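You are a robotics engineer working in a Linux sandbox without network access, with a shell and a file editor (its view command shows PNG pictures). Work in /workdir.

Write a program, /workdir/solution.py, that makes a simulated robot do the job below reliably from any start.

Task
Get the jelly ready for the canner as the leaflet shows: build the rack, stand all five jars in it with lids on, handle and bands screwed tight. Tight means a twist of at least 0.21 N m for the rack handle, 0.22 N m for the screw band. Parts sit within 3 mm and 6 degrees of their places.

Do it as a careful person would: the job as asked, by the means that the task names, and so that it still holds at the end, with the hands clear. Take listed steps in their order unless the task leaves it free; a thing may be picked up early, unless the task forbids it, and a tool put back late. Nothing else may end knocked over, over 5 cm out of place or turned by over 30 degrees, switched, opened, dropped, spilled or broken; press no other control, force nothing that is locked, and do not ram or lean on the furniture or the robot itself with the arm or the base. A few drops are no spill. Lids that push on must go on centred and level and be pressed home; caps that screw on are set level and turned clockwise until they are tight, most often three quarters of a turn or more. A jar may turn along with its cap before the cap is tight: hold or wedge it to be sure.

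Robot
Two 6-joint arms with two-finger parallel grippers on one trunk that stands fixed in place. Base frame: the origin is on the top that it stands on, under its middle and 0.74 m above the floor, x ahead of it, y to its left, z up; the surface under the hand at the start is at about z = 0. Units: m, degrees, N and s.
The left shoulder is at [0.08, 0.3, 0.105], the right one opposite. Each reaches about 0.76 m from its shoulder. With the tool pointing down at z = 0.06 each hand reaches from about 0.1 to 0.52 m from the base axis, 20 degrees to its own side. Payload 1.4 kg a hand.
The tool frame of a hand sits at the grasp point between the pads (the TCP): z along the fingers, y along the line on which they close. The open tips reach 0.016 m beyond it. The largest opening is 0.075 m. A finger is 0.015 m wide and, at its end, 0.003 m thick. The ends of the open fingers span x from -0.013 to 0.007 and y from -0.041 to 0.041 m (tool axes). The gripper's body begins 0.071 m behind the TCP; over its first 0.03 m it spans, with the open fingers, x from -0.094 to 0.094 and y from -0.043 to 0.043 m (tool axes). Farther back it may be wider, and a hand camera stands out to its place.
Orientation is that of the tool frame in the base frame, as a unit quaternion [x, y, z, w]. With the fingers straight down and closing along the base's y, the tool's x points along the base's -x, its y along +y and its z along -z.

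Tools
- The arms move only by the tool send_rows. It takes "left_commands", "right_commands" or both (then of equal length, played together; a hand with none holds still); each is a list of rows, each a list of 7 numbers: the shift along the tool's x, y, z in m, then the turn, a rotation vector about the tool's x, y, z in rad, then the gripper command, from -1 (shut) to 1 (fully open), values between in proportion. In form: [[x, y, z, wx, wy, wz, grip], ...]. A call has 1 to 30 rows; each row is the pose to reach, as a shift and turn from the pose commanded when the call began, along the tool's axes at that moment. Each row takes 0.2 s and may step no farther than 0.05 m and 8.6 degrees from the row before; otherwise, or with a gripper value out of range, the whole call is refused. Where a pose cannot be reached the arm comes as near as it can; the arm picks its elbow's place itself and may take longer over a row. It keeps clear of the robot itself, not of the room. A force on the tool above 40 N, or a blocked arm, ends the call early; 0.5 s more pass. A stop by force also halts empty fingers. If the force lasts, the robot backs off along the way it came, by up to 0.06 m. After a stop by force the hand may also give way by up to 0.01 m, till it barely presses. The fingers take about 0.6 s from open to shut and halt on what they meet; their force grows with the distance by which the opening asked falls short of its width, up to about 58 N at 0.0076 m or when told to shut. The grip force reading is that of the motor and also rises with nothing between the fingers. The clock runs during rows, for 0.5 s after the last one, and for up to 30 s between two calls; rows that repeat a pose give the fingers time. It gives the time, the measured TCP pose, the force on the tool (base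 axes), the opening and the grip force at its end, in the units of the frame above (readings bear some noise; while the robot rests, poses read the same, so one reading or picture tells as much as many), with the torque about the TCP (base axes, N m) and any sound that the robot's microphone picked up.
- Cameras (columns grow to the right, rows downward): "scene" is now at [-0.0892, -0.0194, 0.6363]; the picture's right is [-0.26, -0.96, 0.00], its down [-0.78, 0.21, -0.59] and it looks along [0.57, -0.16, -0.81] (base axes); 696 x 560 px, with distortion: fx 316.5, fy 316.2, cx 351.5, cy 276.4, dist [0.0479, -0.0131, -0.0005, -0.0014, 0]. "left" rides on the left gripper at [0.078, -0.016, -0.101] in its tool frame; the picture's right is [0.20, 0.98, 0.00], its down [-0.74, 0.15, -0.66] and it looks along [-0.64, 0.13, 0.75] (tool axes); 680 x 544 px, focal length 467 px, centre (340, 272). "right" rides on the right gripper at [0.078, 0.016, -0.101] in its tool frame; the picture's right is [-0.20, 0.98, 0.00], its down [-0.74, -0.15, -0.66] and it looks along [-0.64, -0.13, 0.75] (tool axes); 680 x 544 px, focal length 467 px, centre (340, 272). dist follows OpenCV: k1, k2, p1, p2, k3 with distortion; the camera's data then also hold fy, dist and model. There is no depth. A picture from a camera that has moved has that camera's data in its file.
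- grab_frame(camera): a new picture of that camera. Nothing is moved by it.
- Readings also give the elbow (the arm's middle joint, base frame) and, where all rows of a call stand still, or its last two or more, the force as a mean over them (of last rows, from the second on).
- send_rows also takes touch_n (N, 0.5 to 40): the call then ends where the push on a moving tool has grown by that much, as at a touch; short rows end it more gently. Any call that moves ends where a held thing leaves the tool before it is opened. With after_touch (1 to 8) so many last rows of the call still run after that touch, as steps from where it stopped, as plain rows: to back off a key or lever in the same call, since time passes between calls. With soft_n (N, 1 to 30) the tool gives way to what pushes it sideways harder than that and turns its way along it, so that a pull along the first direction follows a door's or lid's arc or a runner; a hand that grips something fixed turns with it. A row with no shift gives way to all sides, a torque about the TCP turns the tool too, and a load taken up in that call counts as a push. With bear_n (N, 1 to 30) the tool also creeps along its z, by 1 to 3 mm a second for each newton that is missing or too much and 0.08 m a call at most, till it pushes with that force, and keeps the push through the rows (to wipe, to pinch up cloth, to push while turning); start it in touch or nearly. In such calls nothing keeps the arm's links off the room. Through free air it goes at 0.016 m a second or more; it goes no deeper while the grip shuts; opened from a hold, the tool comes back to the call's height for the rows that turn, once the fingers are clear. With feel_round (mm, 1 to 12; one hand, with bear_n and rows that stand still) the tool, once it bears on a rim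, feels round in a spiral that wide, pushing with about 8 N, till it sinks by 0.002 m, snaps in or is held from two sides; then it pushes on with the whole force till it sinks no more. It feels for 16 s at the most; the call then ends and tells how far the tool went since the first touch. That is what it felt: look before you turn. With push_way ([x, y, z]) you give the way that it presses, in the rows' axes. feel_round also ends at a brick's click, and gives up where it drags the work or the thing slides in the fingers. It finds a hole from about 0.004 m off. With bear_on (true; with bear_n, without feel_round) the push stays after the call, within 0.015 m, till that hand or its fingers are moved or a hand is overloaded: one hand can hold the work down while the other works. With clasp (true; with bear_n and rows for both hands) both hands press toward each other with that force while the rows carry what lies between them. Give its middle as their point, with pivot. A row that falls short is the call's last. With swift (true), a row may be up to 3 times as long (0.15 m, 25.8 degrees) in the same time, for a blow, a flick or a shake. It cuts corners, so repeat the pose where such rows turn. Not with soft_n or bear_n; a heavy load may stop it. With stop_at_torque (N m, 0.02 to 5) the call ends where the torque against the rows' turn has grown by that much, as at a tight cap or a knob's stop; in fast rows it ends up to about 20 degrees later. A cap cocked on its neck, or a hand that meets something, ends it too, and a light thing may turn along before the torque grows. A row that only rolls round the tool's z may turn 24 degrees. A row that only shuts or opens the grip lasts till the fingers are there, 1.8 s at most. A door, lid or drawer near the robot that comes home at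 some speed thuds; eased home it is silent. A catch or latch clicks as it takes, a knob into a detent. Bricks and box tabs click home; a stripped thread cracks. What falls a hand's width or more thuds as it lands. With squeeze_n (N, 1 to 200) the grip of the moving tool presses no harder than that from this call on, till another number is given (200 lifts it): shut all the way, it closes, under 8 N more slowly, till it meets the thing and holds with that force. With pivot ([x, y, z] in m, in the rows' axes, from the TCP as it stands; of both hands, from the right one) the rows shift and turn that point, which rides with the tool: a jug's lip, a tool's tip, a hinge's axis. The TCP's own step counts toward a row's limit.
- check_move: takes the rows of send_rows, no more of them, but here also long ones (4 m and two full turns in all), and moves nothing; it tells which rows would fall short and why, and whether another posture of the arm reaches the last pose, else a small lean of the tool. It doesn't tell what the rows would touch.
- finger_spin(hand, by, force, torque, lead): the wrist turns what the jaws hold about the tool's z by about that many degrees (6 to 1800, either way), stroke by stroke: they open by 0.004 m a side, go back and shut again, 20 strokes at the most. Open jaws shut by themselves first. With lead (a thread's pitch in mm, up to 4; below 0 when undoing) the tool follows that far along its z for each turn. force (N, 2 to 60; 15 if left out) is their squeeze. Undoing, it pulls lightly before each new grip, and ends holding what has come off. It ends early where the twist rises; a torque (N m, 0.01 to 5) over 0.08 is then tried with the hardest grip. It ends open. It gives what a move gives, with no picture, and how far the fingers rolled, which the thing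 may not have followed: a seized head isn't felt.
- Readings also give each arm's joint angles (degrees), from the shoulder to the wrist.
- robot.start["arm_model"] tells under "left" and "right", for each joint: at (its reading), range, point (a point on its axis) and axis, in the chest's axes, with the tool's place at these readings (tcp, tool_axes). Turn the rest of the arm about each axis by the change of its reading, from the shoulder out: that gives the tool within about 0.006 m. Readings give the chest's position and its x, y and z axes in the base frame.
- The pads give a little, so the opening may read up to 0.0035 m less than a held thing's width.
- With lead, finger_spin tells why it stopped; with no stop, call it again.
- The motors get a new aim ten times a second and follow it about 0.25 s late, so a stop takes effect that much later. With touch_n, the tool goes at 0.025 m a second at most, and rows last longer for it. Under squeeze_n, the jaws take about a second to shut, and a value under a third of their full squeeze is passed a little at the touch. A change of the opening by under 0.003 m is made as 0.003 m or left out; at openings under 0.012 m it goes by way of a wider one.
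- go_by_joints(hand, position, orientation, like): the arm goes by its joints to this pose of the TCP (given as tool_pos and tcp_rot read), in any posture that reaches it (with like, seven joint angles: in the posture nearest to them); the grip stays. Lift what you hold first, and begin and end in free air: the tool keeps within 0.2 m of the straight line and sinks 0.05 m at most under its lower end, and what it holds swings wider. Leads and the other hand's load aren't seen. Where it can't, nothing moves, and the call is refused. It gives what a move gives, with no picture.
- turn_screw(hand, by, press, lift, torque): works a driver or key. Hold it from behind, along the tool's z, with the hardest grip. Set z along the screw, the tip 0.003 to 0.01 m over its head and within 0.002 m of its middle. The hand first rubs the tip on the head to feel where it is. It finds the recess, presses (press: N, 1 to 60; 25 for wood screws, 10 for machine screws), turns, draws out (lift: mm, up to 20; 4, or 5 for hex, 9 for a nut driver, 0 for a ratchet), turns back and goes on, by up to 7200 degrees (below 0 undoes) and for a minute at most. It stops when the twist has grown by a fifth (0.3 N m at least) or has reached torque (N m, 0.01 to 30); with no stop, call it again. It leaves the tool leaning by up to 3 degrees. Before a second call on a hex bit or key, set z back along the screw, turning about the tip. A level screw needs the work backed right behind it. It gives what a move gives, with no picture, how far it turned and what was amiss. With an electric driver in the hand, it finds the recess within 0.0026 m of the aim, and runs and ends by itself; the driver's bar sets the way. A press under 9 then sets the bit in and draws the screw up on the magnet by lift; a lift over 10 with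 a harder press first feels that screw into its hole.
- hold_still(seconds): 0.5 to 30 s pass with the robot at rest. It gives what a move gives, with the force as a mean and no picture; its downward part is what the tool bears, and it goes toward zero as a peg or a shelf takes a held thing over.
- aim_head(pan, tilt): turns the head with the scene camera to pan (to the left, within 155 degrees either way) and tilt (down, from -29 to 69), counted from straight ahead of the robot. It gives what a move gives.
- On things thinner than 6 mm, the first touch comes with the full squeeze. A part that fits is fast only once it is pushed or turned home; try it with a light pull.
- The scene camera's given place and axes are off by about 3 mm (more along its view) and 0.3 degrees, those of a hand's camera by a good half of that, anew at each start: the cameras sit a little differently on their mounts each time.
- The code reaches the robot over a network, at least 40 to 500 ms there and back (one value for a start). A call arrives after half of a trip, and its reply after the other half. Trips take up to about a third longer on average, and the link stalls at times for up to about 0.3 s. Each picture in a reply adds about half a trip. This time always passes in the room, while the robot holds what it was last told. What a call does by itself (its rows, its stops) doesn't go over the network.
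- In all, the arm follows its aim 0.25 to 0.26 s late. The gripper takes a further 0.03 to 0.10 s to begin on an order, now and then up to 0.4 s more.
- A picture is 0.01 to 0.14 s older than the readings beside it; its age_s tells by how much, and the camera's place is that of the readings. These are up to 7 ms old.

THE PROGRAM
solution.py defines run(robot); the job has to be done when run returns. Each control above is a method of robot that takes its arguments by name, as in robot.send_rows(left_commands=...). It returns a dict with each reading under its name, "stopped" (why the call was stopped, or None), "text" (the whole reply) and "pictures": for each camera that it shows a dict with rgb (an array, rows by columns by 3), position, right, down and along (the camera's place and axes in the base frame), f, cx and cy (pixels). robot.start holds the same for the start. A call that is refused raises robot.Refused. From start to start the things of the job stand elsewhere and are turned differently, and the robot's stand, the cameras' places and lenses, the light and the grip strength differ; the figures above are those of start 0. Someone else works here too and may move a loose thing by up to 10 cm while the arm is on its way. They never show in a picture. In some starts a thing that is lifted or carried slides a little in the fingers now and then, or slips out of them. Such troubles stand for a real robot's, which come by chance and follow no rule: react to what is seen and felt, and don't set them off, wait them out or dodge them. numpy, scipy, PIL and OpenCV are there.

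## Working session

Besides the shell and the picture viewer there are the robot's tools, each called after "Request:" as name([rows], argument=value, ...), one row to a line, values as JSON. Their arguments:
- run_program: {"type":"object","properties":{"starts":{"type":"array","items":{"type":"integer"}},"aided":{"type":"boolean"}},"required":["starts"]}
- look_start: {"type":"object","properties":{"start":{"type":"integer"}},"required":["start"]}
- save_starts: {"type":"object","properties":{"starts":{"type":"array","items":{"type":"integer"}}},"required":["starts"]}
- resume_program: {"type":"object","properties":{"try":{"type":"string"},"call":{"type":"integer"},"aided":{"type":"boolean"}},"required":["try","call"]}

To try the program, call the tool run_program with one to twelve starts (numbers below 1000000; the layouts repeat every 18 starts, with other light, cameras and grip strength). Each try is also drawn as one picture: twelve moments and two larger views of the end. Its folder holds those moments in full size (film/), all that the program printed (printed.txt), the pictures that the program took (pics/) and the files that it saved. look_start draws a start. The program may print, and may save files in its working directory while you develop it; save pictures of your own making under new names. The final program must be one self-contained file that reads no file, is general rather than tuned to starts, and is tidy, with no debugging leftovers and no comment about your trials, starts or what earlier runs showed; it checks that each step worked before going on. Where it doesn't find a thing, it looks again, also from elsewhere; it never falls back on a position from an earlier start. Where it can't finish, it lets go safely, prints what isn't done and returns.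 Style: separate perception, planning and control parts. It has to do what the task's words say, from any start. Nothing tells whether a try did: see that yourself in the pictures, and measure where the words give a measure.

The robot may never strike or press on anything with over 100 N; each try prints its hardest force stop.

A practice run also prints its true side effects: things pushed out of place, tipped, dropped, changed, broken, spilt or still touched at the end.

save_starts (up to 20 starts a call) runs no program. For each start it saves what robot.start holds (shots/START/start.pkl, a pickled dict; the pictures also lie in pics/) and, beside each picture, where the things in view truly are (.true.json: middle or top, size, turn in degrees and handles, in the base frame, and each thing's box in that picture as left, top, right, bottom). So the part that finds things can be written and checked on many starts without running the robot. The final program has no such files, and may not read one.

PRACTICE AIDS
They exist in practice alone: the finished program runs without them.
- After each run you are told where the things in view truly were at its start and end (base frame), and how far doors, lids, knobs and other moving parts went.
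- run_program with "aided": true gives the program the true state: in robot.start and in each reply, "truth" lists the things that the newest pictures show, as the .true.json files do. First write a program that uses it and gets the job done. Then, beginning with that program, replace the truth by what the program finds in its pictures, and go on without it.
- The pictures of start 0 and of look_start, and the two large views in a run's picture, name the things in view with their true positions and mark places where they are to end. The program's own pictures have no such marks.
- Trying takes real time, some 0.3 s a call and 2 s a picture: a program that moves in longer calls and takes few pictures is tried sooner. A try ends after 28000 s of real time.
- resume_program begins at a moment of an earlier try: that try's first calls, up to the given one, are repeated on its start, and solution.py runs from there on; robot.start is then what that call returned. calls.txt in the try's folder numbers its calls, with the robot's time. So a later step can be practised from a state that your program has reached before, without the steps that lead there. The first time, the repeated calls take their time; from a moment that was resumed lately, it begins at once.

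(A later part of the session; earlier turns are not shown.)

```bash
cd /workdir; cat dev/src/40_arm* dev/src/30_room*
```

```text
# ---------------------------------------------------------------------------
# Control: one arm
# ---------------------------------------------------------------------------

FRICTION = np.radians([0.3, 0.75, 0.5, 0.45, 0.52, 0.48])    # how far a moving joint trails its aim
FLEX = np.radians([0, 0.03, 0.02, 0.45, 0.4, 0])              # bend beyond the motor, per N m
BACKLASH = np.radians([0.18, 0.06, 0.04, 0.03, 0.1, 0.04])
STAND_TILT = np.array([0, -0.016, 0])
STIFFNESS = np.array([80, 80, 80, 40, 10, 10.0])             # N m a radian


def eased(rows):
    """Shares of a way, one for each row, that slow down toward its end."""
    return np.sin(np.linspace(0, 0.45 * np.pi, int(1.4 * rows) + 3)[1:]) / np.sin(0.45 * np.pi)


class ArmModel:
    """What lies between an arm's readings and where its hand and camera truly are."""

    # The unknowns: offsets of the joints, the camera's seat, the links' flex, and the shift and tilt of the whole arm.
    SPREAD = np.r_[np.repeat([0.01, 0.04, 0.0004, 0.003], 3), 0.6, 1.5, 0.3, 0.6, np.full(3, 0.003), 0.005, 0.005]

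    def __init__(self, side, mount, home, values=None):
        """At the joint readings `home`, those of the start, the tool is about where it is read to be."""
        self.side, self.home = side, home
        self.values = np.zeros(len(self.SPREAD)) if values is None else values
        self.offset = self.values[:6]
        self.mount = mount @ nudge(self.values[6:12])
        self.flex = FLEX * (1 + np.r_[0, self.values[12:16], 0])
        tilt = pose(rot(np.r_[self.values[19:21], 0] + STAND_TILT))
        astray = forward(side, self.true_joints(home, 0), tilt) - forward(side, home)
        self.stand = shifted(tilt, self.values[16:19] - astray[:3, 3])

    def links(self, q):
        return link_frames(self.side, q, self.stand)

    def tool(self, q):
        return forward(self.side, q, self.stand)

    def true_joints(self, read, ways, torques=None):
        torques = gravity_torques(read) if torques is None else torques
        return read + self.offset + self.flex * torques - BACKLASH * ways

    def read_joints(self, true, ways=0):
        read = true - self.offset
        return read - self.flex * gravity_torques(read) + BACKLASH * ways

    def joints(self, tool, margin=0.02):
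        """Joints for a true tool pose if the arm can get there, else None."""
        q = solve_joints(self.side, inverse(self.stand) @ tool)
        if q is None:
            return None
        read = q - self.offset
        return q if np.all((read > JOINT_LOW + margin) & (read < JOINT_HIGH - margin)) else None


class Setback(Exception):
    """A step has not gone as planned."""


class Link:
    """The line to the robot. It passes each reply on to both arms."""

    def __init__(self, robot):
        self.robot, self.arms = robot, []

    def call(self, name, **arguments):
        """Uses one of the robot's controls. Returns why that ended early, if it did."""
        try:
            reply = getattr(self.robot, name)(**arguments)
        except self.robot.Refused as refusal:
            raise Setback(f'refused: {refusal}') from refusal
        for arm in self.arms:
            arm.take_reading(reply)
        return reply.get('stopped')

    def picture(self, camera):
        return self.robot.grab_frame(camera=camera)['pictures'][camera]


class Arm:
    """Moves one arm in true coordinates, leading each soft joint by what it trails."""

    def __init__(self, link, side):
        self.link, self.side = link, side
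        self.opening, self.load = FULL_OPENING, 0.0
        self.ways, self.bias, self.friction = np.zeros(6), np.zeros(6), FRICTION.copy()
        self.take_reading(link.robot.start)
        self.aim = self.read.copy()
        self.model = ArmModel(side, camera_mount(side), self.read)
        link.arms.append(self)

    def take_reading(self, reply):
        side = self.side
        angles = np.array(reply[side + '_joint angles'], float)[[0, 1, 3, 4, 5, 6]] - (0, 0, 90, 90, 90, 0)
        q = np.radians(angles) * ((-1, 1, 1, 1, -1, -1) if side == 'left' else 1)
        told = pose(Rotation.from_quat(reply[side + '_tcp_rot']).as_matrix(), reply[side + '_tool_pos'])
        weights = np.array([10, 10, 10, 1, 1, 1.0])
        system = np.vstack([jacobian(side, q) * weights[:, None], np.eye(6)])
        self.read = q + np.linalg.lstsq(system, np.r_[gap(forward(side, q), told) * weights, np.zeros(6)],
                                        rcond=None)[0]
        self.width = reply[side + '_gripper_width']
        self.force = np.array(reply[side + '_wrist_force'])
        self.torque = np.array(reply[side + '_torque'])

    @property
    def q(self):
        return self.model.true_joints(self.read, self.ways)

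    @property
    def tool(self):
        return self.model.tool(self.q)

    def send(self, aims, **options):
        """Plays a list of joint aims."""
        tools, grip = [forward(self.side, self.aim)], float(np.clip(2 * self.opening / FULL_OPENING - 1, -1, 1))
        for aim in aims:
            start, end = tools[-1], forward(self.side, np.clip(aim, JOINT_LOW, JOINT_HIGH))
            step = gap(start, end)
            parts = int(max(np.linalg.norm(step[:3]) / 0.049, np.linalg.norm(step[3:]) / 0.147)) + 1
            tools += [blend(start, end, (k + 1) / parts) for k in range(parts)]
        for k in range(0, len(tools) - 1, 30):
            steps = [inverse(tools[k]) @ tool for tool in tools[k + 1:k + 31]]
            rows = [[*step[:3, 3].tolist(), *rotvec(step[:3, :3]).tolist(), grip] for step in steps]
            if stopped := self.link.call('send_rows', **{self.side + '_commands': rows}, **options):
                note('stopped', stopped, force=self.force, torque=self.torque, at=self.tool)  #dev
                for arm in self.link.arms:
                    arm.reset_aim()
                raise Setback(f'the {self.side} arm was stopped: {stopped}')
        self.aim = np.clip(aims[-1], JOINT_LOW, JOINT_HIGH)

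    def reset_aim(self):
        """Makes the present pose the commanded one, which a stopped call leaves unknown for both arms."""
        self.aim = np.clip(self.read + self.bias, JOINT_LOW, JOINT_HIGH)
        tool = forward(self.side, self.aim)
        self.link.call('go_by_joints', hand=self.side, position=tool[:3, 3].tolist(),
                       orientation=Rotation.from_matrix(tool[:3, :3]).as_quat().tolist())

    def follow(self, path, push=None):
        """Runs through true joint positions, one a row, pressing with the force `push`."""
        last, ways, aims = self.q, self.ways.copy(), []
        moved = np.zeros(6)
        for q in path:
            moving = np.abs(q - last) > 0.002
            moved = np.where(moving & (np.sign(q - last) != ways), 0, moved) + np.abs(q - last) * moving
            ways = np.where(moving, np.sign(q - last), ways)
            last = np.where(moving, q, last)
            aims.append(self.model.read_joints(q, ways) + self.sag(q, push) + self.friction * ways * (moved > 0))
        self.send(aims)
        self.ways = ways
        if push is None:
            surplus = (self.aim - self.read - self.sag(last) - self.friction * ways) * (moved > 0.03)
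            self.bias += 0.25 * np.clip(surplus, -0.006, 0.006)
            self.friction += 0.1 * np.clip(surplus, -0.006, 0.006) * ways

    def sag(self, q, push=None):
        """How far the aim has to lie beyond q to bear the load and to press."""
        force = self.load * UP + (0 if push is None else push)
        return self.bias + jacobian(self.side, q)[:3].T @ force / STIFFNESS

    def pass_through(self, tools, push=None):
        """Runs through true tool poses, one a row."""
        path = [self.model.joints(tool, -0.03) for tool in tools]
        if any(q is None for q in path):
            raise Setback(f"a pose is out of the {self.side} arm's reach")
        self.follow(path, push)

    def move(self, tool, step=0.02):
        """Goes straight to a true tool pose, easing into it."""
        start = self.tool
        way = gap(start, tool)
        rows = max(np.linalg.norm(way[:3]) / step, np.linalg.norm(way[3:]) / 0.14)
        self.pass_through([blend(start, tool, part) for part in eased(rows)])

    def drive(self, start, end, rows):
        """Runs straight from one joint position to another in about so many rows, easing into it."""
        self.follow(start + np.outer(eased(rows), end - start))

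    def turn(self, frame, angle, start=None, push=None):
        """Turns the tool about the axis of a frame, from where it is or from the pose given."""
        start = self.tool if start is None else start
        angles = np.linspace(0, angle, int(abs(angle) / 0.13) + 2)[1:]
        self.pass_through([turned(start, frame, part) for part in angles], push)

    def press(self, force):
        """Presses down with this force where it is; with none, it takes the strain off what it touches."""
        self.follow([self.q] * 2, push=-force * UP)

    def open(self, width):
        self.opening = width
        self.send([self.aim])

    def shut(self, squeeze):
        self.opening = 0.0
        self.send([self.aim], squeeze_n=squeeze)

    def landing(self, q, point, height):
        """These joints with the shoulder alone turned till a point of the tool is at that height."""
        q = q.copy()
        for _ in range(3):
            at = apply(self.model.tool(q), point)
            q[1] += (at[2] - height) / max(shoulder_lever(self.side, q, at), 0.08)
        return q

    def trim(self, point, goal, slack):
        """Makes small moves of the wrist till the shoulder alone would lower a point of the tool onto the goal.

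        Friction lets a joint stop anywhere near its aim, but always in the same place if it comes from one side."""
        lead = np.zeros(6)
        for attempt in range(9):
            q = self.landing(self.q, point, goal[2])
            landed, tolerance = apply(self.model.tool(q), point), slack + 0.00005 * attempt
            miss = (goal - landed)[:2]
            if np.linalg.norm(miss) < tolerance:
                break
            axes, points = joint_lines(self.model.links(q))
            levers = np.cross(axes, landed - points)[:, :2]
            for joints in ([5], [3, 5], [4, 5], [3, 4]):
                change = np.linalg.lstsq(levers[joints].T, miss, rcond=None)[0]
                if np.linalg.norm(levers[joints].T @ change - miss) < 0.7 * tolerance and np.abs(change).max() < 0.035:
                    break
            wanted, end = self.read[joints] + change, self.read + self.sag(self.q)
            end[joints] += change + 0.8 * self.friction[joints] + lead[joints]
            back = end.copy()
            back[joints] -= np.radians(2.2)
            self.send([back, back, (back + end) / 2, end])
            self.ways[joints] = 1
            lead[joints] += (wanted - self.read[joints]) / (attempt + 1.5)
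        note('trim', n=attempt, miss=miss * 1e3)  #dev

    def lower(self, point, height, **options):
        """Slowly lowers a point of the tool toward a height, by the shoulder alone. Returns how low it has got.

        The joints are so soft that a centimetre too far presses with a few newtons only."""
        q = self.q
        end = self.read + self.sag(q) + self.landing(q, point, height) - q + self.friction * (0, 1, 0, 0, 0, 0)
        rows = int(abs(apply(self.tool, point)[2] - height) / 0.002) + 2
        self.send(np.linspace(self.aim, end, rows)[1:], **options)
        self.ways[1] = 1
        return apply(self.tool, point)[2]

    def twist_about(self, frame):
        """The torque on the hand about a frame's axis."""
        return (self.torque + np.cross(self.tool[:3, 3] - frame[:3, 3], self.force)) @ frame[:3, 2]

    def look(self):
        view = View(self.link.picture(self.side), self.tool @ self.model.mount)
        hide_hand(view, self.tool, self.width)
        return view


# ---------------------------------------------------------------------------
# Planning: free space and routes through it
# ---------------------------------------------------------------------------

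def box_points(low, high, step=0.009):
    """Points on the faces of a box."""
    ticks = [np.linspace(a, b, int(abs(b - a) / step) + 2) for a, b in zip(low, high)]
    points = np.stack(np.meshgrid(*ticks), -1).reshape(-1, 3)
    return points[np.any((points == low) | (points == high), axis=1)]


def tube_points(a, b, radius, step=0.02):
    """Points on the wall of a tube from a to b."""
    middles, ways = along_line(a, b, int(np.linalg.norm(np.subtract(b, a)) / step) + 2)
    across = np.linalg.svd(ways[:1])[2][1:]
    return (middles[:, None] + radius * ring(10)[0][:, :2] @ across).reshape(-1, 3)


@cache
def hand_points(side, width):
    """Points on the hand's skin, in tool axes."""
    pieces = [box_points(PALM.min(0), PALM.max(0), 0.012),
              apply(camera_mount(side), box_points((-0.0115, -0.0115, -0.023), (0.0115, 0.0115, 0))),
              tube_points((0.08, 0, -0.11), (-0.02, 0, -0.114), 0.007, 0.012),
              tube_points((-0.044, 0, -0.086), (-0.044, 0, -0.2), 0.031), tube_points((-0.08, 0, -0.086), (-0.08, 0, -0.11), 0.018)]
    for z in np.linspace(0.0155, -0.066, 16):
        low, high, thick = (np.interp(-z, -FINGER_LEVELS[:, 0], FINGER_LEVELS[:, k]) for k in (1, 2, 3))
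        for y in (width / 2, width / 2 + thick):
            line = np.linspace((low, y, z), (high, y, z), int((high - low) / 0.008) + 2)
            pieces += [line, line * (1, -1, 1)]
    return np.vstack(pieces)


COLUMN = tube_points((0, 0, 0), (0, 0, 0.14), 0.055)
UPPER_ARM = tube_points((0.02, 0, 0.09), (0.02, 0, 0.39), 0.05)
FOREARM = np.vstack([tube_points((0.06, 0, 0.425), (0.28, 0, 0.429), 0.04),
                     tube_points((0.02, -0.05, 0.369), (0.02, 0.05, 0.369), 0.05)])
WRIST = np.vstack([tube_points((0.24, 0, 0.355), (0.37, 0, 0.355), 0.034),
                   tube_points((0.265, -0.045, 0.429), (0.265, 0.045, 0.429), 0.036)])


CHANCE = np.random.default_rng(0)
LEVERS = np.array([0.35, 0.35, 0.3, 0.22, 0.2, 0.1])    # m that the hand moves for a radian of each joint
REACH_MARKS = np.array([(0, 0, 0.02), (0.1, 0, -0.1), (-0.1, 0.05, -0.06), (-0.1, -0.05, -0.06)])


def travel(a, b):
    """How far the hand's outermost corners move from one pose to another."""
    return np.linalg.norm(apply(a, REACH_MARKS) - apply(b, REACH_MARKS), axis=1).max()


def backed(tool, back, up=0.0):
    return shifted(tool, up * UP - back * tool[:3, 2])


class Room:
    """The height of whatever stands on each spot of the table, with everything grown by several margins."""

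    MARGINS = (0.014, 0.008, 0.003, 0.0)
    CELL = 0.002
    CORNER = np.array([-0.5, -0.9])
    SHAPE = np.array([900, 650])

    def __init__(self, columns, bodies=None):
        """A column is a ground outline, a radius round that and a height. Bodies are points on the other arm."""
        self.bodies = None if bodies is None else cKDTree(bodies)
        self.tops = np.empty((len(self.MARGINS), *self.SHAPE), np.float32)
        for top, margin in zip(self.tops, self.MARGINS):
            top[:] = 0.3 * margin
            for outline, radius, height in sorted(columns, key=lambda column: column[2]):
                cells = np.round((np.reshape(outline, (-1, 3))[:, :2] - self.CORNER) / self.CELL * 8).astype(np.int32)
                level = height + margin * (1 if height > 0.02 else 0.3)
                cv2.fillConvexPoly(top, cells, level, shift=3)
                cv2.polylines(top, [cells[np.r_[:len(cells), 0]]], False, level,
                              max(1, round(2 * (radius + margin) / self.CELL)), shift=3)

    def cells(self, points):
        cells = ((points[..., :2] - self.CORNER) / self.CELL + 0.5).astype(int)
        return np.clip(cells[..., 1], 0, self.SHAPE[0] - 1), np.clip(cells[..., 0], 0, self.SHAPE[1] - 1)

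    def crowding(self, points):
        """How many of the margins these points break."""
        rows, columns = self.cells(points)
        broken = int(np.sum(np.any(points[:, 2] <= self.tops[:, rows, columns], axis=1)))
        if self.bodies is not None and broken < len(self.MARGINS):
            nearest = self.bodies.query(points[::2], distance_upper_bound=0.03)[0].min()
            broken = max(broken, int(np.sum(nearest < np.add(self.MARGINS, 0.008))))
        return broken


class Mover:
    """An arm with a certain opening and cargo (a part in tool axes), for asking where it may be."""

    def __init__(self, model, width, cargo=None, looking=False):
        """If it is looking, the line from its camera to the fingers has to be free, too."""
        self.model, self.side, self.cargo = model, model.side, cargo
        self.points = hand_points(self.side, round(width, 3))
        if looking:
            self.points = np.vstack([self.points, np.linspace(model.mount[:3, 3], (0, 0, 0.03), 21)[1:13]])
        if cargo:
            self.points = np.vstack([self.points, hull_points(cargo.kind, cargo.frame)])

    def body(self, tool, q):
        links = self.model.links(q)
        return np.vstack([apply(tool, self.points), apply(links[2], FOREARM), apply(links[3], WRIST)])

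    def crowding(self, tool, room, margin=0.03):
        """How many of the room's margins the arm breaks in this pose, and its joints; infinitely many out of reach."""
        q = self.model.joints(tool, margin)
        return np.inf if q is None else room.crowding(self.body(tool, q)), q

    def cleared(self, tool, room):
        """This pose, or the first one above it that is free if the arm seems to touch something there."""
        poses = (backed(tool, 0, rise) for rise in np.arange(0, 0.06, 0.01))
        return next((raised for raised in poses if self.crowding(raised, room, -0.1)[0] < len(room.MARGINS)), tool)

    def route(self, start, goal, room):
        """A free way between two poses, as wide of things as may be: the joints at its corners, or None."""
        out = self.cleared(start, room)
        ends = [(end, *self.crowding(end, room, -0.1)) for end in (out, goal)]
        if any(q is None for _, _, q in ends):
            return None
        lowest = min(start[2, 3], goal[2, 3], 0.08) - 0.012
        steepest = self.cargo and max(map(self.tilt, (start, goal)))

        def fits(q):
            tool = self.model.tool(q)
            if tool[2, 3] < lowest or self.cargo and self.tilt(tool) > steepest + sway * self.cargo.kind.tilt:
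                return False
            crowding, solved = self.crowding(tool, room, -0.1)
            allowed = max(usual, *(min(tight, 3) - int(travel(tool, end) / 0.03) for end, tight, _ in ends))
            return crowding <= allowed and abs(solved[0] - q[0]) < 0.01 and self.wrist_radius(tool) > 0.04

        limits = JOINT_LOW + self.model.offset + 0.05, JOINT_HIGH + self.model.offset - 0.05
        for usual, sway, tries in ((0, 1, 200), (0, 2.5, 200), (1, 2.5, 250), (2, 3, 1200)):
            if corners := find_way(ends[0][2], ends[1][2], limits, fits, tries):
                rise = [self.crowding(start, room, -0.1)[1]] if out[2, 3] > start[2, 3] else []
                return rise + straighten(corners, fits)
        return None

    def tilt(self, tool):
        return np.arccos(np.clip((tool @ self.cargo.frame)[2, 2], -1, 1))

    def wrist_radius(self, tool):
        return distance(apply(tool, WRIST_CENTRE), BASES[self.side])


def span(a, b):
    """About how far the hand moves between two joint positions."""
    return np.linalg.norm((b - a) * LEVERS, axis=-1)


def steps(a, b):
    return np.linspace(a, b, int(span(a, b) / 0.008) + 2)[1:]


def is_free(a, b, fits):
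    path = steps(a, b)
    return all(fits(path[k]) for k in sorted(range(len(path) - 1), key=lambda k: -(k + 1 & ~k)))


def find_way(start, goal, limits, fits, tries):
    """Grows a tree of free straight moves from either end, toward random aims and each other, till they meet."""
    if is_free(start, goal, fits):
        return [start, goal]
    trees = [[start]], [[goal]]
    for count in range(tries):
        aim = np.clip(start + (goal - start) * CHANCE.uniform(-0.2, 1.2, 6) + CHANCE.normal(0, 0.3, 6), *limits)
        chains = {}
        for end in (count % 2, 1 - count % 2):
            chain = trees[end][span(np.array([chain[-1] for chain in trees[end]]), aim).argmin()]
            if reached := list(itertools.takewhile(fits, steps(chain[-1], aim))):
                trees[end].extend(chain + [q] for q in reached[::-4])
                chain = chain + reached[-1:]
            chains[end], aim = chain, chain[-1]
        if span(chains[0][-1], chains[1][-1]) < 1e-6:
            return chains[0] + chains[1][-2::-1]
    return None


def straighten(corners, fits):
    """Shortens a way by going, from either end in turn, straight to the farthest point that can be reached."""
    for _ in range(4 if len(corners) > 2 else 0):
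        points = [corners[0], *itertools.chain(*(steps(a, b)[::-3][::-1] for a, b in zip(corners, corners[1:])))]
        reached = [0]
        while (here := reached[-1]) < len(points) - 1:
            farther = range(len(points) - 1, here + 1, -1)
            reached.append(next((k for k in farther if is_free(points[here], points[k], fits)), here + 1))
        corners = [points[k] for k in reached[::-1]]
    return corners
```

```bash
cd /workdir; cat dev/src/31_plan* dev/src/23_parts*
```

```text
# ---------------------------------------------------------------------------
# Planning: grasps, and the hops by which a part gets to its place
# ---------------------------------------------------------------------------

CROWDING_COSTS = (0, 0.7, 2.5, 7)
HOP_COST = 3.0
APPROACH, HOVER, TURNING_PLAY = 0.06, 0.016, 0.01
BAND_TILT, TWIST, FIRST_TURN = np.radians([10, 33, 70])
END_FOR_END = pose(rot((0, np.pi, 0)), 0.026 * UP)    # the spacer is the same either way up


@dataclass
class Spot:
    """A pose for a part: its place in the rack if that has a number, else somewhere outside it."""

    frame: np.ndarray
    place: int = None
    cost: float = 0.0
    empty: bool = True    # the part is yet to be lowered onto it
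    above: float = 0.0    # how far that pose lies over the one in which the part comes to rest


@dataclass
class Hop:
    """One arm takes a part, which lies at `frame`, and brings it to a spot."""

    part: Part
    frame: np.ndarray
    side: str
    grip: Grip
    lean: float
    tool: np.ndarray
    spot: Spot
    cost: float


def grasp(grip, lean, phase=0):
    """The tool's pose in the frame of a part that it holds."""
    return backed(tool_pose(grip.height * UP, np.radians(phase), np.radians(lean)), grip.depth)


def turned(tool, frame, angle):
    """The tool's pose after the part at `frame` has been turned about its axis."""
    return frame @ pose(rot(UP * angle)) @ inverse(frame) @ tool


def tipped(tool, centre, angle):
    """The tool's pose when it leans farther by turning about a point."""
    return pose(rot(-angle * tool[:3, 1]), centre) @ shifted(tool, -centre)


def lifted(frame, tool):
    """The tool's pose after it has lifted a part from where it stood or lay."""
    return backed(tool, 0, 0.025) if abs(frame[2, 2]) > 0.7 else backed(tool, 0.02, 0.012)


def picking_poses(frame, tool):
    return [backed(tool, 0, 0.004), backed(tool, APPROACH), backed(tool, APPROACH / 2), lifted(frame, tool)]


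def seating_poses(kind, frame, tool):
    poses = [backed(tool, 0, 0.002), backed(tool, 0, kind.entry - kind.seat + HOVER), backed(tool, 0.035)]
    if kind is HANDLE:
        poses += [backed(turned(tool, frame, -FIRST_TURN * part), 0, 0.005) for part in (0.35, 0.7, 1.05)]
    if kind is BAND:
        poses.append(backed(tipped(tool, frame[:3, 3], BAND_TILT), 0, 0.01))
    return poses


def strain(q, tool):
    """How awkward a posture is."""
    spare = np.minimum(q - JOINT_LOW, JOINT_HIGH - q)
    return 0.25 * q[5] ** 2 + 0.6 * q[4] ** 2 + 3 * tool[2, 1] ** 2 + 5 * np.sum(np.maximum(0.25 - spare, 0))


def stance(model, kind, grip, spot, hold, room):
    """The cost and the tool pose of the best way round to hold a part so at a spot."""
    mover, options, best = Mover(model, grip.opening, looking=True), [], (np.inf, None)
    for k in range(kind.folds):
        tool = spot.frame @ pose(rot(UP * 2 * np.pi * k / kind.folds)) @ hold
        if abs(tool[2, 1]) < 0.52 and (q := model.joints(tool, 0.07)) is not None:
            if not spot.empty or shoulder_lever(model.side, q, spot.frame[:3, 3]) > 0.12:
                options.append((strain(q, tool), k, tool))
    for cost, _, tool in sorted(options):
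        worst = 0
        for passed in picking_poses(spot.frame, tool) if spot.place is None else seating_poses(kind, spot.frame, tool):
            if worst >= len(CROWDING_COSTS) or cost + CROWDING_COSTS[worst] >= best[0]:
                break
            worst = max(worst, mover.crowding(passed, room, 0.04)[0])
        if worst < len(CROWDING_COSTS) and cost + CROWDING_COSTS[worst] < best[0]:
            best = cost + CROWDING_COSTS[worst], tool
    return best


def parked(side):
    """A pose in which an arm hides nothing of the work from the head."""
    return forward(side, np.radians([112 * np.sign(BASES[side][1]), 10, -15, -15, 0, 0]))


def lookouts(model):
    """Poses from which a hand's camera sees the table, first of all what the arm's base hides from the head."""
    base = BASES[model.side]
    for radius, height, lean in ((0.15, 0.15, -0.12), (0.34, 0.2, 0.35)):
        for swing in np.radians([60, 5, -50]) * np.sign(base[1]):
            tools = (tool_pose(base + (radius + more) * heading(swing) + height * UP, swing, lean + more)
                     for more in np.arange(0, 0.1, 0.01))
            yield from itertools.islice((tool for tool in tools if model.joints(tool, 0.05) is not None), 1)


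def plate_lookouts(model, middle):
    """Unlike postures in which a hand's camera sees the plate."""
    toward, far = bearing(middle - BASES[model.side]), distance(middle, BASES[model.side])
    for turn, back, height, lean in ((0, 0.14, 0.17, 10), (-55, 0.08, 0.16, 12), (-30, 0.04, 0.15, 25), (0, 0.18, 0.21, 25),
                                     (30, 0.04, 0.15, 25), (55, 0.08, 0.16, 12), (0, 0.08, 0.14, 5)):
        yaw = toward + np.radians(turn) * min(1, 0.3 / far) ** 1.5
        tools = (pose(rot(np.radians(lean + 40 * more) * heading(toward - np.pi / 2)) @ tool_pose(0, yaw)[:3, :3],
                      middle - (back + more) * heading(yaw) + height * UP) for more in np.arange(0, 0.3, 0.01))
        yield from itertools.islice((tool for tool in tools if model.joints(tool, 0.05) is not None), 1)


class Planner:
    def __init__(self, world, models, shunned):
        self.world, self.models, self.shunned = world, models, shunned

    def seat_room(self, kind, place):
        """The room without what belongs in this place."""
        return Room(self.world.columns(skip=place) if kind.count > 1 else self.world.columns(without=kind))

    def free_points(self, room, radius, count):
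        """Level spots near the rack that have free space of this radius and more round them."""
        world, sides = self.world, [mat[1, 3] for mat in self.world.mats]
        free = cv2.distanceTransform((room.tops[-1] < MAT_TOP + 1e-3).view(np.uint8), cv2.DIST_L2, 5) * Room.CELL
        points = np.array([(x, y, 0) for x in np.arange(0.13, world.leaflet[0, 3] - 0.05, 0.015)
                           for y in np.arange(min(sides) - 0.1, max(sides) + 0.1, 0.015)])
        from_rack = np.hypot(*(points - world.rack[:3, 3])[:, :2].T)
        spare = np.minimum(free[room.cells(points)], from_rack - PLATE_RADIUS) - radius
        chosen = []
        for k in np.argsort(from_rack - 2 * np.minimum(spare, 0.05)):
            if (len(chosen) < count and spare[k] > 0.02 and abs(world.inside_mat(points[k])) > min(radius, 0.045) + 0.012
                    and all(distance(points[k], other) > 0.065 for other in chosen)):
                chosen.append(points[k] + world.ground(points[k]) * UP)
        return chosen

    def rests(self, part, room):
        """Spots where a part may be set down on its way. A lid is best taken up again from a puck."""
        kind = part.kind
        if kind is LID:
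            spots = [Spot(pose(place=puck * (1, 1, 0) + (PUCK_TOP + 0.002) * UP)) for puck in self.world.pucks
                     if all(distance(puck, other.middle) > 0.045 for other in self.world.loose if other is not part)]
            return spots + [Spot(shifted(LID.falls[0], point), cost=6) for point in self.free_points(room, 0.022, 4)]
        spots = [Spot(pose(place=point), cost=2 * (kind is HANDLE))
                 for point in self.free_points(room, kind.hull[0][0], 14)]
        if kind in (SPACER, HANDLE) or kind is BAND and BAND in self.world.upset:
            half = kind.hull[-1][2] / 2
            spots += [Spot(shifted(rest, point), cost=1 + 4 * (kind is BAND))
                      for point in self.free_points(room, max(half, kind.hull[0][0]) + 0.01, 5)
                      for rest in lying(half, kind.hull[-1][0], range(0, 360, 45))]
        return spots

    def nearest_rest(self, side, cargo, grip):
        """The best spot for setting down what a hand holds, from a little height if the hand is in the way, or None."""
        room, hold = Room(self.world.columns()), inverse(cargo.frame)
        for above in (0, 0.008, 0.02):
            spots = [replace(spot, frame=shifted(spot.frame, above * UP), above=above) for spot in self.rests(cargo, room)]
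            costs = [stance(self.models[side], cargo.kind, grip, spot, hold, room)[0] + spot.cost for spot in spots]
            if min(costs, default=np.inf) < np.inf:
                return spots[np.argmin(costs)]
        return None

    def holds(self, kind, spot, room):
        """For each arm and grasp, the cost and the tool pose of holding a part at this spot."""
        found = {}
        for side, grip in itertools.product(SIDES, kind.grips if spot.place is None else kind.grips[:1]):
            if distance(spot.frame[:3, 3], BASES[side]) > 0.72:
                continue
            for lean, phase in itertools.product(grip.leans, range(0, 360 // kind.folds, 12)):
                hold = grasp(grip, lean, phase)
                if (kind.shape.contains(apply(hold, hand_points(side, grip.width + 0.003))).any()
                        or spot.place is not None and not kind.seat_leans[0] <= lean <= kind.seat_leans[1]):
                    continue
                cost, tool = stance(self.models[side], kind, grip, spot, hold, room)
                if tool is not None:
                    slant = np.arccos(min(-tool[2, 2], 1)) if spot.place is None else kind.fussy * np.radians(lean)
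                    found[side, grip, lean, phase] = cost + spot.cost + slant ** 2 + self.shunned[kind, side, lean], tool
        return found

    def next_hop(self, kind, places):
        """The first hop of the cheapest way to get one of the loose parts of a kind into one of these places."""
        parts = [part for part in self.world.loose if part.kind is kind]
        parts = [part for part in parts if self.world.in_rack(part.middle)] or parts
        rooms = {part: Room(self.world.columns(part)) for part in parts}
        picks = [(part, frame, self.holds(kind, Spot(frame, empty=False), rooms[part])) for part in parts
                 for frame in [part.frame] + [part.frame @ END_FOR_END] * (kind is SPACER)]
        picks, onward = [pick for pick in picks if pick[2]], {}
        for place in places:
            spot = Spot(self.world.rack @ self.world.seat(kind, place), place)
            self.merge(onward, spot, self.holds(kind, spot, self.seat_room(kind, place)), 0)
        best = self.cheapest(picks, onward)
        if not picks or best and best.cost < 2 * HOP_COST:
            return best
        part = min(picks, key=lambda pick: min(map(first, pick[2].values())))[0]
        rests = [(spot, self.holds(kind, spot, rooms[part])) for spot in self.rests(part, rooms[part])]
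        for _ in range(3):
            before = dict(onward)
            for spot, holds in rests:
                rest = min((cost + before[key][0] for key, (cost, _) in holds.items() if key in before), default=np.inf)
                self.merge(onward, spot, holds, rest + HOP_COST)
        by_rests = self.cheapest([pick for pick in picks if pick[0] is part], onward)
        return min(filter(None, (best, by_rests)), key=lambda hop: hop.cost, default=None)

    @staticmethod
    def merge(onward, spot, holds, rest):
        """Notes this spot as the one to go to with each grasp for which it is the cheapest so far."""
        for key, (cost, _) in holds.items():
            if cost + rest < onward.get(key, (np.inf,))[0]:
                onward[key] = cost + rest, spot

    @staticmethod
    def cheapest(picks, onward):
        hops = [Hop(part, frame, *key[:3], tool, onward[key][1], cost + onward[key][0])
                for part, frame, holds in picks for key, (cost, tool) in holds.items() if key in onward]
        return min(hops, key=lambda hop: hop.cost, default=None)

    def turning(self, kind, place, frame):
        """The arm, tool pose and angle for the longest clockwise strokes on a part in the rack, or None."""
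        room, grip, options, step = self.seat_room(kind, place), kind.grips[0], [], np.pi / 18
        for side, lean in itertools.product(SIDES, LEANS):
            mover, looker = (Mover(self.models[side], grip.width + TURNING_PLAY, None, looking) for looking in (0, 1))
            tools = [turned(frame @ grasp(grip, lean), frame, -k * step) for k in range(36)]
            crowding = np.array([mover.crowding(tool, room, 0.07)[0] for tool in tools])
            for start, tool in enumerate(tools):
                at_start = max(looker.crowding(backed(tool, back), room, 0.07)[0] for back in (0.01, 0.025))
                for count in range(3, 19 if kind is HANDLE else 10):
                    if (worst := max(at_start, np.roll(crowding, -start)[:count + 1].max())) >= len(CROWDING_COSTS):
                        break
                    middle = tools[(start + count // 2) % 36]
                    cost = (25 / count + CROWDING_COSTS[int(worst)] + 2 * np.radians(lean) ** 2
                            + strain(mover.model.joints(middle), middle))
                    options.append((cost, side, tool, count * step))
        return min(options, key=first)[1:] if options else None

    def lifts(self, place):
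        """The arms, leans and tool poses that can take a sealed jar out of its ring, the best first."""
        spot = Spot(self.world.rack @ self.world.placed[SEALED_JAR, place], place)
        holds = self.holds(SEALED_JAR, spot, self.seat_room(SEALED_JAR, place))
        return [(side, lean, tool) for (side, _, lean, _), (_, tool) in sorted(holds.items(), key=lambda h: h[1][0])]

    def meeting(self, side, held, room):
        """Where one hand can twist a jar's band while the other holds its glass.

        Returns the first one's pose and the other's in the jar's frame, or None."""
        other, width = opposite(side), SEALED_JAR.grips[0].width + TURNING_PLAY
        twister, bare = Mover(self.models[side], width, Part(SEALED_JAR, held)), Mover(self.models[side], width)
        holder, best = Mover(self.models[other], FULL_OPENING), (0.012, None)
        for z, tilt, x, y in itertools.product((0.08, 0.11, 0.14), (35, 50), (0.2, 0.16, 0.24, 0.28),
                                               (0.06, 0.12, 0, -0.06)):
            foot = np.array([x, np.sign(BASES[side][1]) * y, z])
            toward = bearing(foot - BASES[other])
            jar = pose(rot(np.radians(tilt) * heading(toward + np.pi / 2)), foot)
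            for lean in (85, 70):
                hold = jar @ grasp(GLASS_GRIP, lean + tilt, np.degrees(toward))
                crowding, q = holder.crowding(hold, room, 0.15)
                if crowding or holder.crowding(backed(hold, APPROACH), room, 0.1)[0]:
                    continue
                body = cKDTree(holder.body(hold, q))
                for spin in np.radians(range(0, 360, 20)):
                    tools = [turned(jar @ inverse(held), jar, spin - angle) for angle in (0, TWIST / 2, TWIST)]
                    states = [twister.crowding(tool, room, 0.1) for tool in tools]
                    if not any(crowding for crowding, _ in states):
                        arms = np.vstack([bare.body(tool, q) for tool, (_, q) in zip(tools, states)])
                        between = min(body.query(arms, distance_upper_bound=0.04)[0].min(), 0.04)
                        best = max(best, (between, (tools[0], inverse(tools[0] @ held) @ hold)), key=first)
            if best[0] > 0.026:
                break
        return best[1]


# ---------------------------------------------------------------------------
# The parts
# ---------------------------------------------------------------------------

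LEANS = (-30, -20, -10, 0, 10, 20, 30, 40)
STEEP_LEANS = (-90, -75, -60, -52, -45, -38, 45, 52, 60, 75, 90)
CROSS_LEANS = (-120, -105, -90, -75, -60, 75, 90, 105, 120)
KNOB_LEANS = (-90, -75, -60, -10, 0, 10, 15, 20, 30, 40, 45, 52, 60, 75, 90)    # at which the knob doesn't hide the rod


@dataclass(frozen=True)
class Grip:
    """A way to hold a part between the pads."""

    height: float           # of the gripped spot over the part's foot
    width: float
    depth: float = 0.008    # how far beyond the TCP that spot lies
    squeeze: float = 25
    leans: tuple = LEANS    # angles in degrees that the hand may make with the part's axis
    play: float = 0.016     # how much wider the fingers open to pass it

    @property
    def opening(self):
        return self.width + self.play


@dataclass(eq=False)
class Kind:
    """What is known of a sort of part. Heights count from its foot."""

    name: str
    shape: Turned
    hull: list              # cylinders (radius, from, to) that enclose it
    marks: list             # spots (colour, point, size) by which it shows from afar
    least: tuple            # how well those marks and its outline have to show
    rests: list             # poses in which it may lie on a level top
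    seat: float             # height of its foot in the finished rack
    entry: float            # height of its foot where it begins to go into that seat
    grips: list             # the first is the one by which it is put there
    count: int = 1
    falls: tuple = ()       # further poses in which it may lie once it has been dropped
    slack: float = 0.0003   # how far off its seat's axis it may be as it goes in
    folds: int = 36         # turns about its z that leave it the same
    weight: float = 0.1
    tilt: float = 1.0       # how far it may be tipped on its way
    seat_leans: tuple = (-30, 40)    # how far the hand may lean, in degrees, and still see it go in
    fussy: float = 1.5      # how much a lean counts against a grasp there


def lying(middle, height, headings, slope=0.0):
    """Poses on the side, with the point `middle` of the axis over the origin at that height."""
    return [pose(rot(UP * np.radians(angle)) @ rot((0, np.pi / 2 - slope, 0)), height * UP) @ pose(place=-middle * UP)
            for angle in headings]


RINGS = [0.0658 * heading(0.4 * np.pi * k) for k in range(5)]
STUD_TOP, PUCK_TOP, KNOB, BAND_ON_JAR = 0.053, 0.017, 0.099, 0.0513
BAND_SECTION = np.array([(22.4, 0), (24.6, 0), (24.6, 13.5), (17.1, 13.5)]) / 1000
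JAR_BODY = [(0, 3.4), (23.2, 3.4), (23.2, 40.6), (17.45, 47.7)]
JAR_RIMS = [(23.2, 3.4), (23.2, 40.6), (26, 2.2)]
JAR_WALLS = [[(23.2, 3.4), (23.2, 40.6)], [(26, 1), (26, 40.6)], [(23.2, 40.6), (17.45, 47.7)]]
LIDDED_JAR = Turned(JAR_BODY + [(17.45, 62), (22, 62), (22, 63.3), (0, 63.3)],
                    JAR_RIMS + [(22, 62), (22, 63.3), (8, 63.3)], JAR_WALLS)
PLATE = Turned([(0, 0), (30, 0), (30, 6), (0, 6)], [(104, 6)])

SPACER = Kind(
    'spacer', Turned([(4.35, 0), (10, 0), (10, 26), (4.35, 26)],
                     [(9.3, 26), (5.05, 26), (10, 0.75), (5.05, 0)], [[(10, 1), (10, 25)]]),
    hull=[(0.01, 0, 0.026)], marks=[('steel', z * UP, 0.005) for z in (0.007, 0.019)], least=(0.25, 0.45),
    rests=[pose()] + lying(0.013, 0.01, range(0, 180, 20)), seat=0.006, entry=STUD_TOP,
    grips=[Grip(0.019, 0.02, squeeze=20, leans=LEANS + STEEP_LEANS)])
DIVIDER = Kind(
    'divider', Wheel(([(4.6, 0), (13, 0), (13, 14), (4.6, 14)], [(12.3, 14), (4.6, 14)], [[(13, 3), (13, 13)]]),
                     [middle + 0.0019 * UP for middle in RINGS], 0.02945, 0.0016),
    hull=[(0.097, 0, 0.0035), (0.013, 0, 0.014)],
    marks=[('steel', middle + 0.0295 * out, 0.002) for middle in RINGS for out in ring(8)[0]], least=(0.025, 0.42),
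    rests=[pose(rot(UP * np.radians(angle))) for angle in range(0, 72, 4)], seat=0.032, entry=STUD_TOP, folds=5,
    grips=[Grip(0.009, 0.025, 0.0115, 40)], weight=0.5)
HANDLE = Kind(
    'handle', Wheel(([(0, 0), (8.3, 0), (9, 0.7), (9, 11.3), (5, 15.3), (5, 86.3), (11, 86.3), (14.4, 87.7),
                      (15.8, 91.1), (15.8, 106.9), (14.4, 110.3), (11, 111.7), (0, 111.7)], [(9, 0.7), (9, 11.3)],
                     [[(9, 0.7), (9, 11.3)], [(5, 15.3), (5, 86.3)], [(15.8, 91.1), (15.8, 106.9)]]),
                    [0.0911 * UP, 0.1069 * UP], 0.011, 0.0048),
    hull=[(0.009, 0, 0.086), (0.016, 0.086, 0.112)],
    marks=[('knob', KNOB * UP, 0.008)] + [('steel', z * UP, 0.003) for z in np.arange(0.005, 0.08, 0.014)],
    least=(0.08, 0.52), rests=[pose()] + lying(KNOB, 0.0165, range(0, 360, 6), 0.078), seat=0.046, entry=STUD_TOP,
    grips=[Grip(KNOB, 0.0316, 0.003, 40, KNOB_LEANS)]
    + [Grip(height, 0.01, 0.011, 40, CROSS_LEANS, 0.012) for height in (0.055, 0.03)],
    weight=0.5, seat_leans=(-60, 20))
JAR = Kind(
    'jar', Turned(JAR_BODY + [(17.45, 53.6), (0, 53.6)], JAR_RIMS + [(17.45, 53.6), (20.8, 61), (17.6, 61)], JAR_WALLS),
    hull=[(0.026, 0, 0.047), (0.022, 0.047, 0.062)],
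    marks=[('jelly', 0.012 * UP, 0.012)] + [('red', z * UP, 0.012) for z in (0.005, 0.025, 0.05)], least=(0.25, 0.25),
    rests=[pose()], falls=lying(0.031, 0.026, range(0, 360, 20)), seat=0.006, entry=0.036, count=5, slack=0.0007,
    grips=[Grip(0.055, 0.042, leans=LEANS + STEEP_LEANS)], weight=1.3, tilt=0.2)
LID = Kind(
    'lid', Turned([(0, 0), (22, 0), (22, 1.3), (0, 1.3)], [(22, 1.3), (22, 0), (8, 1.3)]),
    hull=[(0.022, 0, 0.002)], marks=[('steel', 0.014 * out, 0.009) for out in ring(8)[0]], least=(0.1, 0.6),
    rests=[pose(place=0.011 * UP)], falls=[pose(place=0.002 * UP)], seat=0.068, entry=0.07, count=5, slack=0.0004,
    grips=[Grip(0.0005, 0.044, 0.0122, 8)], seat_leans=(-20, 40), fussy=3)
BAND = Kind(
    'band', Turned([(22.4, 0), (24.6, 0), (24.5, 12.8), (23.85, 13.5), (17.1, 13.5), (17.1, 12.5), (22.4, 12.5)],
                   [(23.85, 13.5), (17.1, 13.5), (24.6, 0.1), (24.25, 2.35), (22.4, 0)], [[(24.55, 3), (24.55, 12)]]),
    hull=[(0.0246, 0, 0.0135)], marks=[('gold', 0.021 * out + 0.012 * UP, 0.004) for out in ring(10)[0]],
    least=(0.08, 0.45), rests=[pose()], seat=0.062, entry=0.0693, count=5, seat_leans=(-20, 40), fussy=3,
    falls=[pose(rot((0, np.pi, 0)), 0.0135 * UP)] + lying(0.00675, 0.0246, range(0, 360, 20)),
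    grips=[Grip(0.008, 0.0495, 0.009, leans=LEANS + (-135, -120, -90, -60, -45, 45, 60, 90, 120, 135))])
SEALED_JAR = replace(
    JAR, name='sealed jar',
    shape=Turned(JAR_BODY + [(17.45, 51.3), (24.6, 51.3), (24.5, 64.1), (23.85, 64.8), (0, 64.8)],
                 JAR_RIMS + [(23.85, 64.8), (17.1, 64.8), (24.6, 51.4), (24.25, 53.65)],
                 JAR_WALLS + [[(24.55, 54.3), (24.55, 63.3)]]),
    hull=[(0.026, 0, 0.065)], marks=[('red', z * UP, 0.012) for z in (0.008, 0.03)] + [('gold', 0.058 * UP, 0.012)],
    least=(0.1, 0.25), grips=[Grip(BAND_ON_JAR + 0.008, 0.0495, 0.009, 60, LEANS + STEEP_LEANS)], weight=1.4, tilt=0.3)
GLASS_GRIP = Grip(0.016, 0.052, 0.004, 60, play=0.023)
KINDS = (SPACER, DIVIDER, HANDLE, JAR, LID, BAND)    # in the leaflet's order


def hull_points(kind, frame):
    return apply(frame, np.vstack([ring(int(8 + 500 * radius))[0] * radius + z * UP for radius, low, high in kind.hull
                                   for z in np.linspace(low, high, int((high - low) / 0.012) + 2)]))


@dataclass(eq=False)
class Part:
    kind: Kind
    frame: np.ndarray
    sure: bool = False    # seen from close by, or set down by a hand

    @property
    def middle(self):
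        return apply(self.frame, self.kind.hull[-1][2] / 2 * UP)

    @property
    def upright(self):
        return abs(self.frame[2, 2]) > 0.7

    def near(self, others, reach):
        return any(distance(self.middle, other.middle) < reach for other in others)

    def columns(self):
        """The room that it takes, as columns for a map of heights."""
        slope = np.hypot(*self.frame[:2, 2])
        ends = [(apply(self.frame, [low * UP, high * UP]), radius) for radius, low, high in self.kind.hull]
        return [(axis, radius, axis[:, 2].max() + radius * slope) for axis, radius in ends]
```

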